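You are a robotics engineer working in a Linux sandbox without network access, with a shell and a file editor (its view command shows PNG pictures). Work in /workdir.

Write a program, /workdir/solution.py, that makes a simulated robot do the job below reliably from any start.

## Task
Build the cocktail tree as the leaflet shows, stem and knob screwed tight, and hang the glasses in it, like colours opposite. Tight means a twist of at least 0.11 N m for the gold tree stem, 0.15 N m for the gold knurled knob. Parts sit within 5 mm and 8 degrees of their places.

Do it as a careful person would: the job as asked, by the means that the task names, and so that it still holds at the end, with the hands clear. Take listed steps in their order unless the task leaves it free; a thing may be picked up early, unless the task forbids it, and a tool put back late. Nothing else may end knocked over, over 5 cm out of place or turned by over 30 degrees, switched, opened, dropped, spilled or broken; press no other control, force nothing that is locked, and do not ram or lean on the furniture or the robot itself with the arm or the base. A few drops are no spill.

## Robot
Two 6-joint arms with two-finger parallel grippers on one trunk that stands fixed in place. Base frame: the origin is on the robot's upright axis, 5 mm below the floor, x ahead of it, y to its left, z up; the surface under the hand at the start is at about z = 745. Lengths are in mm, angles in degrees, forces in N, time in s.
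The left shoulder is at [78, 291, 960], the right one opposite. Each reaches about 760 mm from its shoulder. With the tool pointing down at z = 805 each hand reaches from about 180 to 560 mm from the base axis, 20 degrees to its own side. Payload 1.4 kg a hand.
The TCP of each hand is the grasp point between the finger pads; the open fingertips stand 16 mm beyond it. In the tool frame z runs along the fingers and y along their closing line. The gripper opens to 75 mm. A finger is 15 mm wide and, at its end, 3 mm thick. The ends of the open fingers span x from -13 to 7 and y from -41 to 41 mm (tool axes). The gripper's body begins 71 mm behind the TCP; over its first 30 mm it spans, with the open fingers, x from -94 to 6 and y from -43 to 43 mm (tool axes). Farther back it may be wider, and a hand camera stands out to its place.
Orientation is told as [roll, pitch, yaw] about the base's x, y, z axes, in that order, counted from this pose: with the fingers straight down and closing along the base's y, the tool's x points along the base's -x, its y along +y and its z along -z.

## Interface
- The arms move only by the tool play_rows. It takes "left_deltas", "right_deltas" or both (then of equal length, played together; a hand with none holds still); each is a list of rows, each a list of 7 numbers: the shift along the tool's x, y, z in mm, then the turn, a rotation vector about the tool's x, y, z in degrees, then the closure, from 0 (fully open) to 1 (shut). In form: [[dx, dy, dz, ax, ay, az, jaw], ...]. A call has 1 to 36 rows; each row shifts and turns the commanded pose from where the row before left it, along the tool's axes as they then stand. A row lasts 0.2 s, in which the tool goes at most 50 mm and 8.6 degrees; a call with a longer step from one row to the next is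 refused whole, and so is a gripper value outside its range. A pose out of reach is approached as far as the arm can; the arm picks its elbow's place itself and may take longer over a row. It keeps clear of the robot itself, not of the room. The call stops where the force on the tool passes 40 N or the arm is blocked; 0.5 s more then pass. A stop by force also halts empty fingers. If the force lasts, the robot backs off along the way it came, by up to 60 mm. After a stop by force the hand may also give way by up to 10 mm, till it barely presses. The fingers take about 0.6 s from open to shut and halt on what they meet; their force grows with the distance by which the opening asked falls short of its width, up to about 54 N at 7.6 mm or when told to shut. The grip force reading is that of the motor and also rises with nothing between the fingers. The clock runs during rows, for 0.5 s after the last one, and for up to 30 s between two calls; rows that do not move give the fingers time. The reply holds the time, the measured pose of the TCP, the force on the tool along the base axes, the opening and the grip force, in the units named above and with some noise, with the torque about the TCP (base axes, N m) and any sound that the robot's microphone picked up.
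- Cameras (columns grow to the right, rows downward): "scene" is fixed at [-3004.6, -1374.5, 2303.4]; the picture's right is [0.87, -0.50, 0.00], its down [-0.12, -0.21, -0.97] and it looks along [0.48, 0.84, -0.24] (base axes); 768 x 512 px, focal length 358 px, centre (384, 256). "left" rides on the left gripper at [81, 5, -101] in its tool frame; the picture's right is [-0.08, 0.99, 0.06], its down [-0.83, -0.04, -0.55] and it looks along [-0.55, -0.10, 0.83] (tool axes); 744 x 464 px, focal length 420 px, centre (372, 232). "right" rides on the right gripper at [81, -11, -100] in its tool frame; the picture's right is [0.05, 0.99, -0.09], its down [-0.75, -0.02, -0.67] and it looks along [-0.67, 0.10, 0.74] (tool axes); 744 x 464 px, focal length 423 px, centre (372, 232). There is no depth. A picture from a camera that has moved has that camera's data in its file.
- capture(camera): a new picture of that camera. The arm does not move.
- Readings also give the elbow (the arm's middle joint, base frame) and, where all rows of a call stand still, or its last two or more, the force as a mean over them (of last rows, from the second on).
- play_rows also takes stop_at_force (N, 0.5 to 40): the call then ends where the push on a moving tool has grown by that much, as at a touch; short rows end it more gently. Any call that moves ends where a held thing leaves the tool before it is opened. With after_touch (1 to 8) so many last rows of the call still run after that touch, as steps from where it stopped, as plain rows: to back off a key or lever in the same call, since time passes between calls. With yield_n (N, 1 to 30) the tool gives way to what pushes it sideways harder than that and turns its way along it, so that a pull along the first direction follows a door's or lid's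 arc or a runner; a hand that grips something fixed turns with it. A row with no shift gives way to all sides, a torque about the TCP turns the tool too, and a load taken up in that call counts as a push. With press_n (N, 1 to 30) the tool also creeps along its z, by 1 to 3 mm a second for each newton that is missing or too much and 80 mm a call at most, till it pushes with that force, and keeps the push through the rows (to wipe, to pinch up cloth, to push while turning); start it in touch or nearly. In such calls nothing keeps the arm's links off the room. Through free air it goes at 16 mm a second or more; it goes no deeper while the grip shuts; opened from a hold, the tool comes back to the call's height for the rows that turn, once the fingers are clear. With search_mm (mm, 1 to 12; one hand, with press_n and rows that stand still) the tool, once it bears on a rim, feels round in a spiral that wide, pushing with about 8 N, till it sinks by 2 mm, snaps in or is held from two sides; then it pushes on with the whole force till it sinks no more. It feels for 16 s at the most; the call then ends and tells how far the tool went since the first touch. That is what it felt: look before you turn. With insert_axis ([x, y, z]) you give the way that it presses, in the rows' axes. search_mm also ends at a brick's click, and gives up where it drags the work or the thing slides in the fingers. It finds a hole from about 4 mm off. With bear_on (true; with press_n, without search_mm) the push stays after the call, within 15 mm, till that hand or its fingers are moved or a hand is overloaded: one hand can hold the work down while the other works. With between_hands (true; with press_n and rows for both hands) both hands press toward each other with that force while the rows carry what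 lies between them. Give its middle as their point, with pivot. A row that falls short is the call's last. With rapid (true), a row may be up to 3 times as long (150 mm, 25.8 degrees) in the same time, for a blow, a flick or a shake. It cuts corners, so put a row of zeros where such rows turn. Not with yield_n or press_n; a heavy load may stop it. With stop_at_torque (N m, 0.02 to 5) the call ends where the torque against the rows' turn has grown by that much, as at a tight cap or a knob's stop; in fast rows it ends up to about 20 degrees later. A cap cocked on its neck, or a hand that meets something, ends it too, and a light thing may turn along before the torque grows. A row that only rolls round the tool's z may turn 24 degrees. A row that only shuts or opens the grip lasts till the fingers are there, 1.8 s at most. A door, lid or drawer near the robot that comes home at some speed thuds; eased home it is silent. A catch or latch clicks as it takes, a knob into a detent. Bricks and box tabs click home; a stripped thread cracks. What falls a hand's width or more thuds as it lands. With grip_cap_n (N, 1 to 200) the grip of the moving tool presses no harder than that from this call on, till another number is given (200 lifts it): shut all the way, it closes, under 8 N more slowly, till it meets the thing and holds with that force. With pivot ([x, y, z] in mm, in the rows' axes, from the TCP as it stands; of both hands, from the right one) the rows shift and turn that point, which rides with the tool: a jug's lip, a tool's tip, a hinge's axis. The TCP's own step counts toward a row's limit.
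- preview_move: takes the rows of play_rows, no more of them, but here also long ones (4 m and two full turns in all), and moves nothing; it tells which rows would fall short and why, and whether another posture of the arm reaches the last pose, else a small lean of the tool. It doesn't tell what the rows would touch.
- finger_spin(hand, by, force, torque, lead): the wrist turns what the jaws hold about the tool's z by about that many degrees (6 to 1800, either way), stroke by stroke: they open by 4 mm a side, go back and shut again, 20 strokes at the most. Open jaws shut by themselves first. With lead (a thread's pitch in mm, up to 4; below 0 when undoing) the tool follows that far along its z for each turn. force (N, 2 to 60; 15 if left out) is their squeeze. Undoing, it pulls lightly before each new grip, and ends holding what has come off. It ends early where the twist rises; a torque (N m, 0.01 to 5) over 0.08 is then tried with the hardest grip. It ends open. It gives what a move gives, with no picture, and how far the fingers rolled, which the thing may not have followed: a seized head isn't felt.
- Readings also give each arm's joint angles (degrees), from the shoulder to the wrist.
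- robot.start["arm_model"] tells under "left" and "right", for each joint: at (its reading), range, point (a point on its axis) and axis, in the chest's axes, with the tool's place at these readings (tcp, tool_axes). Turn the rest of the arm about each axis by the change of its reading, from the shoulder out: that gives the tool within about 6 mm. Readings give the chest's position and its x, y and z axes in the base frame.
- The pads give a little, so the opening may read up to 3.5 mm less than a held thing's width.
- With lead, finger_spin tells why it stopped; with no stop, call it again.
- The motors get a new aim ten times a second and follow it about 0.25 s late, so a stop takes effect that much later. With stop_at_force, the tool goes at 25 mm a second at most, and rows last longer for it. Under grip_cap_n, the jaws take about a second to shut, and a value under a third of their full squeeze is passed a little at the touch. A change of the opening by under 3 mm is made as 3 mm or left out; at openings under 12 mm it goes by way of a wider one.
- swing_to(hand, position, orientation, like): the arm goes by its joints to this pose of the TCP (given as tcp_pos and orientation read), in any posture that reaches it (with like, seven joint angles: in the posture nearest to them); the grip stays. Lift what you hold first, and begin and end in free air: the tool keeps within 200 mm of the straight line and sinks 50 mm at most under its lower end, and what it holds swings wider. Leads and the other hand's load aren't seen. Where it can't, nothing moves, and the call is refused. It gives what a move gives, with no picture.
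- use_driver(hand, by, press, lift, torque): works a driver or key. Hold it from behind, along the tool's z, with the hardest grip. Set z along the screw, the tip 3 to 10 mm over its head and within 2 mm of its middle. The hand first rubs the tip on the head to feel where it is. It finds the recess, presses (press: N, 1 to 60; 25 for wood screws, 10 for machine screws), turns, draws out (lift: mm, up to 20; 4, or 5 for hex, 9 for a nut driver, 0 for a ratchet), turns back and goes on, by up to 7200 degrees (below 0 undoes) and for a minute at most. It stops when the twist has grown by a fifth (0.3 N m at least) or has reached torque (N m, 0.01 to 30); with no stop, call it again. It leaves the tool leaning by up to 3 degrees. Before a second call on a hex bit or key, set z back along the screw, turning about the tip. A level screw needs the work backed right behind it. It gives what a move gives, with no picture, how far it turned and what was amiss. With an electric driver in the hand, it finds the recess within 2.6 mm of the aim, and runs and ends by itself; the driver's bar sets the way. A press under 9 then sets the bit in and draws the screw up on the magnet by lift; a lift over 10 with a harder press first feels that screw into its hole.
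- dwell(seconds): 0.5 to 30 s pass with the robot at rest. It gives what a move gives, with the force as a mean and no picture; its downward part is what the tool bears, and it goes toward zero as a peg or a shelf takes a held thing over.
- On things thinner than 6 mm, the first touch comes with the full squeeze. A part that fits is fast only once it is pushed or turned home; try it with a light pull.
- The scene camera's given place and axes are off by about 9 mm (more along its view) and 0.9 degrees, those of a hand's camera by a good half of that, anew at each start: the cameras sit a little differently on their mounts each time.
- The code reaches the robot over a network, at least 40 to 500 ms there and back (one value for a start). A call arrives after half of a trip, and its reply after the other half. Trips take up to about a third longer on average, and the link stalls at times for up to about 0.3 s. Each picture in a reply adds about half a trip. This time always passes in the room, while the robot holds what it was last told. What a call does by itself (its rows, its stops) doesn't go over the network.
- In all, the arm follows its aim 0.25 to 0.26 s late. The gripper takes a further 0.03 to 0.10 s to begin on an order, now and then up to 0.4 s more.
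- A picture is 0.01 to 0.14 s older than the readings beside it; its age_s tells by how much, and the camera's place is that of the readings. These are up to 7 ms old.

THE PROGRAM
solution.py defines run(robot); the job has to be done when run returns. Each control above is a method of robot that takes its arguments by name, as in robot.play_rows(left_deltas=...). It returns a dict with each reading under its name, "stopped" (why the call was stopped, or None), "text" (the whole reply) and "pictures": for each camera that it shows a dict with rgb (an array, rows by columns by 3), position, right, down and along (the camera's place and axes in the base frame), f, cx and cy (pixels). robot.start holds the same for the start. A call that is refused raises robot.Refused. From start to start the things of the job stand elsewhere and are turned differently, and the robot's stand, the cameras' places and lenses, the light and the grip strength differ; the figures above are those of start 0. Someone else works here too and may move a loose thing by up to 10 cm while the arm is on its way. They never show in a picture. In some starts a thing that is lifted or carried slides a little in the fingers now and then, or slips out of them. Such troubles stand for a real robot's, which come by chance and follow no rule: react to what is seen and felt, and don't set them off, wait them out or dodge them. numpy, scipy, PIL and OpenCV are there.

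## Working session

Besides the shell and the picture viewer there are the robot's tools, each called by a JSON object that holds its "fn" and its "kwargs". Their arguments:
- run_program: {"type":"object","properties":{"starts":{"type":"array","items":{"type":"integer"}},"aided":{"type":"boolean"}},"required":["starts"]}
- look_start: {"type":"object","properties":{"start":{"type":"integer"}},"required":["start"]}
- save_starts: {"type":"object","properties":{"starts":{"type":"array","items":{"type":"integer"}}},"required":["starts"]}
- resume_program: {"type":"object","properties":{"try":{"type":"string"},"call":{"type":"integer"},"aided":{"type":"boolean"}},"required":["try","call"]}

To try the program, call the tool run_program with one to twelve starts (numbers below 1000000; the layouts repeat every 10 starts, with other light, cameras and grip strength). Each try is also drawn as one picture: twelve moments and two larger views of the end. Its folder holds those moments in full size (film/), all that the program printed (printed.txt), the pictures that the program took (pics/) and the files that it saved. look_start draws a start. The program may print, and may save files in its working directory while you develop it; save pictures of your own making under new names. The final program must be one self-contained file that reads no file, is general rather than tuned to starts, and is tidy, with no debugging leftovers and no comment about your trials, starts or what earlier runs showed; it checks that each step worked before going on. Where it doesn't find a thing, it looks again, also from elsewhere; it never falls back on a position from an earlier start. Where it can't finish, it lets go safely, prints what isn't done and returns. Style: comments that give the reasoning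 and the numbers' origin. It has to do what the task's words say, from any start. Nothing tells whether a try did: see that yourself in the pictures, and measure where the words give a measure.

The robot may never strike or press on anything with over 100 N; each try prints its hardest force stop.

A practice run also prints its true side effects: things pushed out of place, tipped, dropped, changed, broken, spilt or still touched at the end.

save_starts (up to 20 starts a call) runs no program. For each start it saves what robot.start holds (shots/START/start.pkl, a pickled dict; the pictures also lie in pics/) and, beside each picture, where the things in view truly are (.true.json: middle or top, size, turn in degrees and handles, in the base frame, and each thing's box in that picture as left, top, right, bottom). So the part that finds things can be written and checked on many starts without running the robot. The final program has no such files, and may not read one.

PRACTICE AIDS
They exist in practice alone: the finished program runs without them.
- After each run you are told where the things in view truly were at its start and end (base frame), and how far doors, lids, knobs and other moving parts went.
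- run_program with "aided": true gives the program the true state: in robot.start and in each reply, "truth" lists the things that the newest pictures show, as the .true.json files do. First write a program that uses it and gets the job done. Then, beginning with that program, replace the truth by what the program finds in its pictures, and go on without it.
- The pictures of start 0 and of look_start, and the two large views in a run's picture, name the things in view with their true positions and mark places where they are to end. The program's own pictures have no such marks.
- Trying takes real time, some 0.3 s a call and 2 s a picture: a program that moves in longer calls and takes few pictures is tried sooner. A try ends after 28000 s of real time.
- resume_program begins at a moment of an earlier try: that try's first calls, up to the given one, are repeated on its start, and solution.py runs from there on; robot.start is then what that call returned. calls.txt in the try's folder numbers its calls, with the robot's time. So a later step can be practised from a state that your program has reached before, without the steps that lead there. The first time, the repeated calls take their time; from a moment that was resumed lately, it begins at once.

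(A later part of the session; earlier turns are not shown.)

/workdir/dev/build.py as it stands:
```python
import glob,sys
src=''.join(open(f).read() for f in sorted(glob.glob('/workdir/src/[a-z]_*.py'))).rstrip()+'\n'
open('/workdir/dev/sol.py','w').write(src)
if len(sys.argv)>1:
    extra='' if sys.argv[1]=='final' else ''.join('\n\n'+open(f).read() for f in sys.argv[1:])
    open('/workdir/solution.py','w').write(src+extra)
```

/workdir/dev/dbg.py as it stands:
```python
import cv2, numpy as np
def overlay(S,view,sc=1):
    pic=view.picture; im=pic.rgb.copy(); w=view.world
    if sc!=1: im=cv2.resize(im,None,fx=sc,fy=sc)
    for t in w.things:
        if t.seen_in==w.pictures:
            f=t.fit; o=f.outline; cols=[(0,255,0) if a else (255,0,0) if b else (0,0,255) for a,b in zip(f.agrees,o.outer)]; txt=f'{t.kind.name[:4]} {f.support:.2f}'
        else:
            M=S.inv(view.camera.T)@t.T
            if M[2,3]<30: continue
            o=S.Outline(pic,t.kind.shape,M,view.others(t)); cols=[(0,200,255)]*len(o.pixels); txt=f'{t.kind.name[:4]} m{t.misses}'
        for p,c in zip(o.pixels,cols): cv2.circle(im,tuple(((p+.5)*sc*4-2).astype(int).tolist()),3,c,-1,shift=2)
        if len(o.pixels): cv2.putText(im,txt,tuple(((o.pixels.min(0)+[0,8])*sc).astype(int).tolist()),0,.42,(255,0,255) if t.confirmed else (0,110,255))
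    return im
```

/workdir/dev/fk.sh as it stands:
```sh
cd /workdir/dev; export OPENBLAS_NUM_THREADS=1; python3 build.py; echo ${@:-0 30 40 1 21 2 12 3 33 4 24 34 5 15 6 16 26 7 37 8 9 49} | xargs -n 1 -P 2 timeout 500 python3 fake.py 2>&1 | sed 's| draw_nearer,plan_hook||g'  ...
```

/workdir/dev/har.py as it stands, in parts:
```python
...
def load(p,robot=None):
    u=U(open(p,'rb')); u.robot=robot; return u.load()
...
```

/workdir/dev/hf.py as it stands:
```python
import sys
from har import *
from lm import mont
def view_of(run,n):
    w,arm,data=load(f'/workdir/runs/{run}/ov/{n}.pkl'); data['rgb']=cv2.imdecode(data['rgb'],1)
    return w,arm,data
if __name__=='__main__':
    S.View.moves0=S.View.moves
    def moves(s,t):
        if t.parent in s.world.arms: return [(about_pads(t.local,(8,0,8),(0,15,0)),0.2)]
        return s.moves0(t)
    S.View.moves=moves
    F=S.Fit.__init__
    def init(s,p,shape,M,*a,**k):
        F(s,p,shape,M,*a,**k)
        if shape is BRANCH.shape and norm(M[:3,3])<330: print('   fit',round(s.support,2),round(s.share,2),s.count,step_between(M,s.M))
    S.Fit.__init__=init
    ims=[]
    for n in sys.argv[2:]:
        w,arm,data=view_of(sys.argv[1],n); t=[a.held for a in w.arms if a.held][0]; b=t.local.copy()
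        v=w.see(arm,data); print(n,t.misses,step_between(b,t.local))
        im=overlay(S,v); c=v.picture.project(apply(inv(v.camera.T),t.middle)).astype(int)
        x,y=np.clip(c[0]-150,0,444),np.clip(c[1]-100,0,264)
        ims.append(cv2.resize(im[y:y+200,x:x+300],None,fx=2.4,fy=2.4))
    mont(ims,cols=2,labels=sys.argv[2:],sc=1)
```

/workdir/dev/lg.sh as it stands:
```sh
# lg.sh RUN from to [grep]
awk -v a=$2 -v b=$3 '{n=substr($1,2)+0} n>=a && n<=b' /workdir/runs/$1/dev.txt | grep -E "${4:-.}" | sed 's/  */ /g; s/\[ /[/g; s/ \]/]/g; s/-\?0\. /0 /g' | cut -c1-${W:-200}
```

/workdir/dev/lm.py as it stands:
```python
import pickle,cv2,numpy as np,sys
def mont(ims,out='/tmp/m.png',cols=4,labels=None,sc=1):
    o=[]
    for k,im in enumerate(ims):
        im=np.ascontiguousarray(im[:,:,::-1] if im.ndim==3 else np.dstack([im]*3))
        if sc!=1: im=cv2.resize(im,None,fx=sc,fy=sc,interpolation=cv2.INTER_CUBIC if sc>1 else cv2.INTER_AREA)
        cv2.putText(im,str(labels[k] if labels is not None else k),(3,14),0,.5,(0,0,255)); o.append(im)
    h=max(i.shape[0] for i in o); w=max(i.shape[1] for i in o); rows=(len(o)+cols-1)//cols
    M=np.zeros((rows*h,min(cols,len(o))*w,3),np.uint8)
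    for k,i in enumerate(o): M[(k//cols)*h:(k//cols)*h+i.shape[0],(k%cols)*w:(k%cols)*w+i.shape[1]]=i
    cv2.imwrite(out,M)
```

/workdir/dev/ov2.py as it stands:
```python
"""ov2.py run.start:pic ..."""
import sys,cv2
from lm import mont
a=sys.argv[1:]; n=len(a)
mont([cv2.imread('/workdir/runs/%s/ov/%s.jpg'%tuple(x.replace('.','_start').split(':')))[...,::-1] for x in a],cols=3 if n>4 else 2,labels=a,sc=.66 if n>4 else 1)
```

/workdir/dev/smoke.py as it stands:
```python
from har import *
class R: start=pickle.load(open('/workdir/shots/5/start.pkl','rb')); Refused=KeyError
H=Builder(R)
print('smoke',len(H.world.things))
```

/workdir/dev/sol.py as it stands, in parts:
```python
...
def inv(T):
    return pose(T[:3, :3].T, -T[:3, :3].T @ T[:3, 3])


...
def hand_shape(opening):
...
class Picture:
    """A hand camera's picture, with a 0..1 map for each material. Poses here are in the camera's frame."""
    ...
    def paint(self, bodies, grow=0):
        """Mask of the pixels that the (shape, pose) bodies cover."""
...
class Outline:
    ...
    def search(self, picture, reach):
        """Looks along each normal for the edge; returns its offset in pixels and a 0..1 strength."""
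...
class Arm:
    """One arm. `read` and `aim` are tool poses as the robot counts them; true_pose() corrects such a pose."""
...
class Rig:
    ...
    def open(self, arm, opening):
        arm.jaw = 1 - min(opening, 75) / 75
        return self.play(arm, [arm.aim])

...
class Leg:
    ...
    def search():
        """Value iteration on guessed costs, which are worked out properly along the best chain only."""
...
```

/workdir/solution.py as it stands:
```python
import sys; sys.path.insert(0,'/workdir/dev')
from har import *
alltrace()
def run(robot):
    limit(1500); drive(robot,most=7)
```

```bash
cd /workdir/dev; C=900 bash fk.sh 12 172; cat ../src/e_arm.py
```

```text
12 11 42s [ 384.  -499.8] >Rst >Rkn DRAG200 Rfo DRAG80 Rfo >Rpu >Rpu >>Rpu >Rbr~ >rPUSH-br822 >Rbr rRAKE-br793 >>>Rbr >Rbr~ LAY Rst Rst Rst+ Rhu (blind)+ Rkn Rkn Rkn (blind)+ Rbr Rbr (blind)+ Rbr (blind)+ Rbr Rbr (blind)+ Rbr Rbr+ Rpi (blind)+ Rpu (blind)+ Rpu+ Rpi+
172 11 44s [430.3 472.9] >Lbr >Lkn DRAG215 Lfo DRAG95 Lfo >Lbr >Lhu~ >lPUSH-br836 >Lbr~ >Lbr lRAKE-br853 lRAKE-br806 lRAKE-br754 >>>Lhu >Lbr~ LAY >Lbr Lst Lst Lst+ Lhu+ Lkn Lkn Lkn (blind)+ Lbr Lbr (blind)+ Lbr Lbr (blind)+ Lbr Lbr+ Lbr Lbr+ Lpi (blind)+ Lpu (blind)+ Lpu+ Lpi+
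# ======================================================================================================
# The arms: kinematics, and a model of how the true pose differs from the one that is read
# ======================================================================================================

# Link measures and joint ranges as in robot.start["arm_model"], without its fixed third joint.
SHOULDER_OUT, UPPER_ARM, FOREARM, FOREARM_BEND, WRIST, TOOL_LENGTH, TOOL_ASIDE = 20, 264, 252.24, 13.76, 74, 166.6, 44
JOINT_LOW, JOINT_HIGH = np.array([-148, -88, 2, -88, 2, -118.0]), np.array([173, 118, 175, 88, 178, 118.0])
USUAL_JOINTS = np.array([15, 25, 85, 60, 90, 0.0])
DOWN = np.diag([-1.0, 1.0, -1.0])  # the tool's axes at orientation [0, 0, 0]

# Standard deviations of the error model: shift and tilt of the arm's base, then for each joint its offset, its
# sag under gravity (per N m), and its error growing with the angle and with its square (per 100 degrees).
ERROR_SPREAD = np.r_[7, 7, 7, 1, 1, 1.5, 1.5, 1.5, 2, 2, 2, 0, 0.15, 0.2, 0.8, 0.8, 0, [1.2] * 6, [0.5] * 6]

LINK = {name: Shape().add_piece(box(*spans), BLACK) for name, spans in {
    "upper arm": ((-45, 45), (-45, 45), (-40, 300)), "forearm": ((-75, 45), (-45, 45), (-40, 290)),
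    "wrist": ((-95, 32), (-32, 32), (-70, 32)), "motor": ((-100, -12), (-32, 32), (-200, -85)),
    "camera": ((-20, 112), (-26, 26), (-135, -90))}.items()}


def frame(z, x):
    """Axes with the given z, and x as near to the given direction as can be."""
    z = unit(z)
    y = unit(np.cross(z, x))
    return np.stack([np.cross(y, z), y, np.broadcast_to(z, y.shape)], axis=-1)


def poses(R, p):
    T = np.zeros(np.broadcast_shapes(np.shape(R)[:-2], np.shape(p)[:-1]) + (4, 4))
    T[..., :3, :3], T[..., :3, 3], T[..., 3, 3] = R, p, 1
    return T


class Posture:
    """Forward kinematics for one set of joint angles or a stack of them."""

    def __init__(self, arm, joints):
        q = np.moveaxis(np.asarray(joints) * DEG, -1, 0)[..., None]
        out = np.cos(q[0]) * X - arm.side * np.sin(q[0]) * Y
        across = np.cross(Z, out)

        def pitched(a):
            return np.sin(a) * out + np.cos(a) * Z

        self.shoulder = arm.base + SHOULDER_OUT * out
        self.elbow = self.shoulder + UPPER_ARM * pitched(q[1])
        self.wrist = self.elbow + FOREARM * pitched(q[1] + q[2] - FOREARM_BEND * DEG)
        self.ahead, self.under = pitched(q[1] + q[2] + q[3]), pitched(q[1] + q[2] + q[3] + np.pi / 2)
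        self.knuckle = self.wrist + WRIST * self.ahead
        z = np.sin(q[4]) * self.ahead - arm.side * np.cos(q[4]) * across
        x = np.cos(q[5]) * self.under - arm.side * np.sin(q[5]) * np.cross(z, self.under)
        self.tool = poses(frame(z, x), self.knuckle + TOOL_LENGTH * z + TOOL_ASIDE * x)
        self.pivots = [arm.base, self.shoulder, self.elbow, self.wrist, self.knuckle, self.knuckle]
        self.axes = [-arm.side * Z, across, across, across, -arm.side * self.under, -arm.side * z]

    def gravity(self):
        """Rough torque (N m) of the links' weight on each joint; the sag that goes with it is estimated."""
        weights = [(14, (self.shoulder + self.elbow) / 2), (10, (self.elbow + self.wrist) / 2), (5, self.wrist),
                   (10, self.knuckle + 55 * self.tool[..., :3, 2])]
        return np.stack([sum((np.cross(at - pivot, -Z * newton / 1000) * axis).sum(-1) for newton, at in weights[k:])
                         for k, pivot, axis in zip((0, 0, 1, 2, 3, 3), self.pivots, self.axes)], axis=-1)


class Arm:
    """One arm. `read` and `aim` are tool poses as the robot counts them; true_pose() corrects such a pose."""

    def __init__(self, name, start):
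        self.name, self.side = name, 1 if name == "left" else -1
        self.base = np.array(start["chest position"]) + [60, 300 * self.side, 0]
        self.errors, self.wobble = np.zeros(len(ERROR_SPREAD)), np.zeros(6)
        self.note(start)
        self.aim, self.adrift, self.jaw = self.read, False, 1 - min(self.opening, 75) / 75
        self.lens = {key: start["pictures"][name][key] for key in ("f", "cx", "cy")}
        model = start["arm_model"][name]
        exact = pose(Rotation.from_matrix(np.array(model["tool_axes"]).T).as_matrix(), self.read[:3, 3])
        self.told_mount = inv(exact) @ camera_pose(start["pictures"][name])
        self.pictured_at, self.whites, self.idle_twists, self.held = self.joints(self.read), [], [], None

    def note(self, reply):
        turn = Rotation.from_euler("xyz", reply[self.name + "_orientation"], degrees=True).as_matrix()
        self.read = pose(turn @ DOWN, reply[self.name + "_tcp_pos"])
        self.opening, self.twist = reply[self.name + "_width"], reply[self.name + "_ft_torque"][2]

    @property
    def lag(self):
        return (self.aim - self.read)[:3, 3]

    def joints(self, T):
        """Inverse kinematics, elbow up, for one tool pose or a stack; NaN where it is out of reach."""
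        x, z = T[..., :3, 0], T[..., :3, 2]
        knuckle = T[..., :3, 3] - TOOL_LENGTH * z - TOOL_ASIDE * x - self.base
        out = unit(knuckle * [1, 1, 0])
        pitch = (np.arctan2((z * out).sum(-1), z[..., 2]) + 0.5) % (2 * np.pi) - 0.5
        under = np.cos(pitch)[..., None] * out - np.sin(pitch)[..., None] * Z
        r = (knuckle * out).sum(-1) - SHOULDER_OUT - WRIST * np.sin(pitch)
        h = knuckle[..., 2] - WRIST * np.cos(pitch)
        cosine = (r * r + h * h - UPPER_ARM ** 2 - FOREARM ** 2) / (2 * UPPER_ARM * FOREARM)
        bend = np.arccos(np.where(abs(cosine) <= 1.002, np.clip(cosine, -1, 1), np.nan))
        lift = np.arctan2(r, h) - np.arctan2(FOREARM * np.sin(bend), UPPER_ARM + FOREARM * np.cos(bend))
        bend = bend + FOREARM_BEND * DEG
        aside = np.arcsin(np.clip((z * np.cross(Z, out)).sum(-1), -1, 1))
        roll = np.arctan2((np.cross(under, x) * z).sum(-1), (under * x).sum(-1))
        return np.stack([-self.side * np.arctan2(out[..., 1], out[..., 0]), lift, bend, pitch - lift - bend,
                         np.pi / 2 + self.side * aside, -self.side * roll], axis=-1) / DEG

    def error_terms(self, q):
        away = (q - USUAL_JOINTS) / 100
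        return np.stack([np.ones_like(q), Posture(self, q).gravity(), away, away ** 2], axis=-2)

    def joint_errors(self, q):
        return (self.error_terms(q) * self.errors[5:].reshape(4, 6)).sum(-2)

    def base_error(self):
        return pose(rot([*self.errors[3:5], 0]), self.base + self.errors[:3]) @ pose(p=-self.base)

    def true_pose(self, read):
        q = self.joints(read)
        return nudged(self.base_error() @ Posture(self, q + self.joint_errors(q)).tool, self.wobble)

    def joints_for(self, T):
        """The joint readings at which the tool truly is at T (one pose or a stack)."""
        T = poses(rot(-self.wobble[3:]) @ T[..., :3, :3], T[..., :3, 3] - self.wobble[:3])
        true = self.joints(inv(self.base_error()) @ T)
        return true - self.joint_errors(true - self.errors[5:11])

    def locate(self, size):
        """The true tool pose and its derivative by the estimator's state."""
        q = self.joints(self.read)
        posture, T = Posture(self, q + self.joint_errors(q)), self.true_pose(self.read)
        by_joint = np.array([np.r_[np.cross(axis, posture.tool[:3, 3] - pivot) * DEG, axis]
                             for pivot, axis in zip(posture.pivots, posture.axes)]).T
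        J = np.zeros((6, size))
        J[:, self.slots] = np.hstack([step_map(np.eye(3), T[:3, 3] - self.base)[:, :5],
                                      *(by_joint * term for term in self.error_terms(q)), np.eye(6)])
        return T, J

    def correct(self, step):
        self.errors, self.wobble = self.errors + step[:-6], self.wobble + step[-6:]

    @property
    def T(self):
        return self.true_pose(self.read)

    def bodies(self):
        """The arm as (shape, pose) bodies, to tell what it hides from the other camera."""
        p, T = Posture(self, self.joints(self.read)), self.T
        ahead = [np.cross(p.axes[1], b - a) for a, b in ((p.shoulder, p.elbow), (p.elbow, p.wrist))]
        return [(hand_shape(round(self.opening)), T), (LINK["motor"], T), (LINK["camera"], T),
                (LINK["wrist"], pose(frame(p.ahead, p.under), p.knuckle)),
                (LINK["upper arm"], pose(frame(p.elbow - p.shoulder, ahead[0]), p.shoulder)),
                (LINK["forearm"], pose(frame(p.wrist - p.elbow, ahead[1]), p.elbow))]


def camera_pose(data):
    axes = np.array([data["right"], data["down"], data["along"]]).T
    return pose(Rotation.from_matrix(axes).as_matrix(), data["position"])
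```

```bash
cd /workdir/dev; python3 build.py; python3 smoke.py
```

```text
smoke 3
```

{"fn": "run_program", "kwargs": {"starts": [162,172,127,169], "aided": true}}

```text
start 162: the program ran to its end; ended at 1415 s after 745 calls; force stops 0; side effects: none; picture: runs/046_start162/film.png
truly, at the start (base frame, mm): marble tree foot middle [590.0, -507.0, 766.0], turned -148.0 degrees; walnut hub middle [453.0, -747.0, 758.0], turned -86.0 degrees; gold tree branch middle [842.0, -163.0, 766.0], turned 174.0 degrees; purple cordial glass middle [500.0, -670.0, 782.0], turned -30.0 degrees; gold tree branch middle [475.0, -224.0, 750.0], turned -144.0 degrees; pink cordial glass middle [344.0, -829.0, 782.0], turned -40.0 degrees; gold tree branch middle [438.0, -346.0, 750.0], turned -56.0 degrees; purple cordial glass middle [362.0, -637.0, 782.0], turned -18.0 degrees; gold tree branch middle [797.0, -448.0, 750.0], turned 9.0 degrees; pink cordial glass middle [295.0, -609.0, 782.0], turned 152.0 degrees; gold tree stem middle [270.0, -478.0, 764.0], turned 2.0 degrees; gold knurled knob middle [417.0, -485.0, 757.0], turned 29.0 degrees
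truly, at the end (base frame, mm): marble tree foot middle [394.0, -497.0, 766.0], turned -178.0 degrees; walnut hub middle [394.0, -497.0, 908.0], turned 104.0 degrees; gold tree branch middle [860.0, -120.0, 764.0], turned 128.0 degrees; purple cordial glass middle [346.0, -734.0, 782.0], turned -78.0 degrees; gold tree branch middle [462.0, -481.0, 918.0], turned 14.0 degrees; pink cordial glass middle [344.0, -829.0, 782.0], turned -40.0 degrees; gold tree branch middle [378.0, -430.0, 918.0], turned 104.0 degrees; purple cordial glass middle [577.0, -330.0, 782.0], turned -17.0 degrees; gold tree branch middle [411.0, -565.0, 918.0], turned -76.0 degrees; pink cordial glass middle [295.0, -609.0, 782.0], turned 152.0 degrees; gold tree stem middle [394.0, -497.0, 853.0], turned 131.0 degrees; gold knurled knob middle [394.0, -497.0, 944.0], turned 24.0 degrees; beech branch rest middle [757.0, -209.0, 757.0], turned -142.0 degrees
212 Setback: the branch is out of reach.
726 Setback: the branch is out of reach.
729 Setback: the branch is out of reach.
732 Setback: the branch is out of reach.
735 Setback: the branch is out of reach.
738 Setback: the branch is out of reach.
741 Setback: the branch is out of reach.
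744 Setback: the branch is out of reach.
[745] END 6 pics 138 cpu 98

start 172: the program ran to its end; ended at 1259 s after 757 calls; force stops 0; side effects: none; picture: runs/046_start172/film.png
truly, at the start (base frame, mm): marble tree foot middle [651.0, 516.0, 769.0], turned -103.0 degrees; walnut hub middle [724.0, 250.0, 762.0], turned -41.0 degrees; purple cordial glass middle [703.0, 337.0, 786.0], turned 15.0 degrees; gold tree branch middle [370.0, 635.0, 754.0], turned -99.0 degrees; pink cordial glass middle [705.0, 115.0, 786.0], turned 4.0 degrees; gold tree branch middle [430.0, 522.0, 754.0], turned -11.0 degrees; purple cordial glass middle [581.0, 263.0, 786.0], turned 27.0 degrees; gold tree branch middle [756.0, 705.0, 754.0], turned 54.0 degrees; pink cordial glass middle [515.0, 235.0, 786.0], turned -163.0 degrees; gold tree stem middle [404.0, 310.0, 768.0], turned 47.0 degrees; gold knurled knob middle [513.0, 410.0, 760.0], turned 74.0 degrees
truly, at the end (base frame, mm): marble tree foot middle [428.0, 444.0, 769.0], turned -116.0 degrees; walnut hub middle [428.0, 444.0, 912.0], turned -23.0 degrees; gold tree branch middle [570.0, 1010.0, 766.0], turned 163.0 degrees; purple cordial glass middle [703.0, 337.0, 786.0], turned 15.0 degrees; gold tree branch middle [456.0, 508.0, 921.0], turned 67.0 degrees; gold tree branch middle [492.0, 417.0, 921.0], turned -23.0 degrees; purple cordial glass middle [581.0, 263.0, 786.0], turned 27.0 degrees; gold tree branch middle [401.0, 381.0, 921.0], turned -113.0 degrees; pink cordial glass middle [515.0, 235.0, 786.0], turned -163.0 degrees; gold tree stem middle [428.0, 444.0, 857.0], turned -167.0 degrees; gold knurled knob middle [428.0, 444.0, 947.0], turned 86.0 degrees
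174 Setback: the left hand was held up by something.
224 Setback: the branch cannot be pushed as planned.
265 Setback: the branch is out of reach.
750 Setback: the branch is out of reach.
751 Setback: the branch is out of reach.
752 Setback: the branch is out of reach.
753 Setback: the branch is out of reach.
754 Setback: the branch is out of reach.
755 Setback: the branch is out of reach.
756 Setback: the branch is out of reach.
[757] END 6 pics 133 cpu 115

start 127: the program ran to its end; ended at 1439 s after 945 calls; force stops 0; side effects: none; picture: runs/046_start127/film.png
truly, at the start (base frame, mm): marble tree foot middle [698.0, 43.0, 770.0], turned -92.0 degrees; walnut hub middle [515.0, 59.0, 763.0], turned 5.0 degrees; purple cordial glass middle [620.0, -117.0, 787.0], turned 98.0 degrees; gold tree branch middle [491.0, 224.0, 755.0], turned -117.0 degrees; pink cordial glass middle [766.0, -139.0, 787.0], turned -82.0 degrees; gold tree branch middle [759.0, 250.0, 755.0], turned 9.0 degrees; purple cordial glass middle [506.0, -136.0, 787.0], turned -48.0 degrees; gold tree branch middle [543.0, 409.0, 755.0], turned 126.0 degrees; pink cordial glass middle [566.0, -349.0, 787.0], turned -43.0 degrees; gold tree stem middle [647.0, -208.0, 768.0], turned 55.0 degrees; gold knurled knob middle [505.0, -42.0, 761.0], turned -158.0 degrees
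truly, at the end (base frame, mm): marble tree foot middle [455.0, 239.0, 770.0], turned -75.0 degrees; walnut hub middle [455.0, 239.0, 913.0], turned -54.0 degrees; gold tree branch middle [414.0, 295.0, 921.0], turned 126.0 degrees; purple cordial glass middle [396.0, 320.0, 946.0], turned 176.0 degrees; gold tree branch middle [497.0, 183.0, 921.0], turned -54.0 degrees; pink cordial glass middle [374.0, 181.0, 946.0], turned 1.0 degrees; gold tree branch middle [399.0, 198.0, 921.0], turned -144.0 degrees; purple cordial glass middle [516.0, 159.0, 946.0], turned -58.0 degrees; gold tree branch middle [511.0, 280.0, 921.0], turned 36.0 degrees; pink cordial glass middle [536.0, 299.0, 946.0], turned -147.0 degrees; gold tree stem middle [455.0, 239.0, 858.0], turned -113.0 degrees; gold knurled knob middle [455.0, 239.0, 948.0], turned -14.0 degrees
49 Setback: the place for the hub is no longer free.
69 Setback: the left hand was held up by something.
375 Setback: the left arm was stopped on its way: stopped in row 11 (left hand): the held thing left the tool; the commanded pose is now the measured one.
826 Setback: the right arm was stopped on its way: stopped in row 6 (right hand): the held thing left the tool; the commanded pose is now the measured one.
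The tree is built and the glasses hang in it.
[945] END 11 pics 190 cpu 140

start 169: the program ran to its end; ended at 1145 s after 749 calls; force stops 0; side effects: none; picture: runs/046_start169/film.png
truly, at the start (base frame, mm): marble tree foot middle [553.0, 147.0, 752.0], turned -89.0 degrees; walnut hub middle [349.0, -51.0, 745.0], turned 132.0 degrees; gold tree branch middle [416.0, 554.0, 737.0], turned -168.0 degrees; purple cordial glass middle [638.0, -31.0, 769.0], turned -3.0 degrees; gold tree branch middle [424.0, 407.0, 750.0], turned 28.0 degrees; pink cordial glass middle [336.0, -161.0, 769.0], turned -112.0 degrees; gold tree branch middle [352.0, 120.0, 737.0], turned -36.0 degrees; purple cordial glass middle [549.0, -21.0, 769.0], turned 83.0 degrees; gold tree branch middle [610.0, 353.0, 737.0], turned 47.0 degrees; pink cordial glass middle [405.0, -225.0, 769.0], turned -94.0 degrees; gold tree stem middle [480.0, -130.0, 750.0], turned -94.0 degrees; gold knurled knob middle [354.0, 210.0, 743.0], turned -11.0 degrees; beech branch rest middle [504.0, 403.0, 744.0], turned -117.0 degrees
truly, at the end (base frame, mm): marble tree foot middle [382.0, 79.0, 752.0], turned -78.0 degrees; walnut hub middle [382.0, 79.0, 895.0], turned 101.0 degrees; gold tree branch middle [314.0, 66.0, 903.0], turned -169.0 degrees; purple cordial glass middle [363.0, 179.0, 928.0], turned -46.0 degrees; gold tree branch middle [450.0, 92.0, 903.0], turned 11.0 degrees; pink cordial glass middle [482.0, 98.0, 928.0], turned -42.0 degrees; gold tree branch middle [395.0, 11.0, 903.0], turned -79.0 degrees; purple cordial glass middle [401.0, -19.0, 928.0], turned 2.0 degrees; gold tree branch middle [369.0, 147.0, 903.0], turned 101.0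 degrees; pink cordial glass middle [284.0, 61.0, 928.0], turned 6.0 degrees; gold tree stem middle [382.0, 79.0, 840.0], turned 142.0 degrees; gold knurled knob middle [382.0, 79.0, 930.0], turned -76.0 degrees
The tree is built and the glasses hang in it.
[749] END 11 pics 141 cpu 88
```

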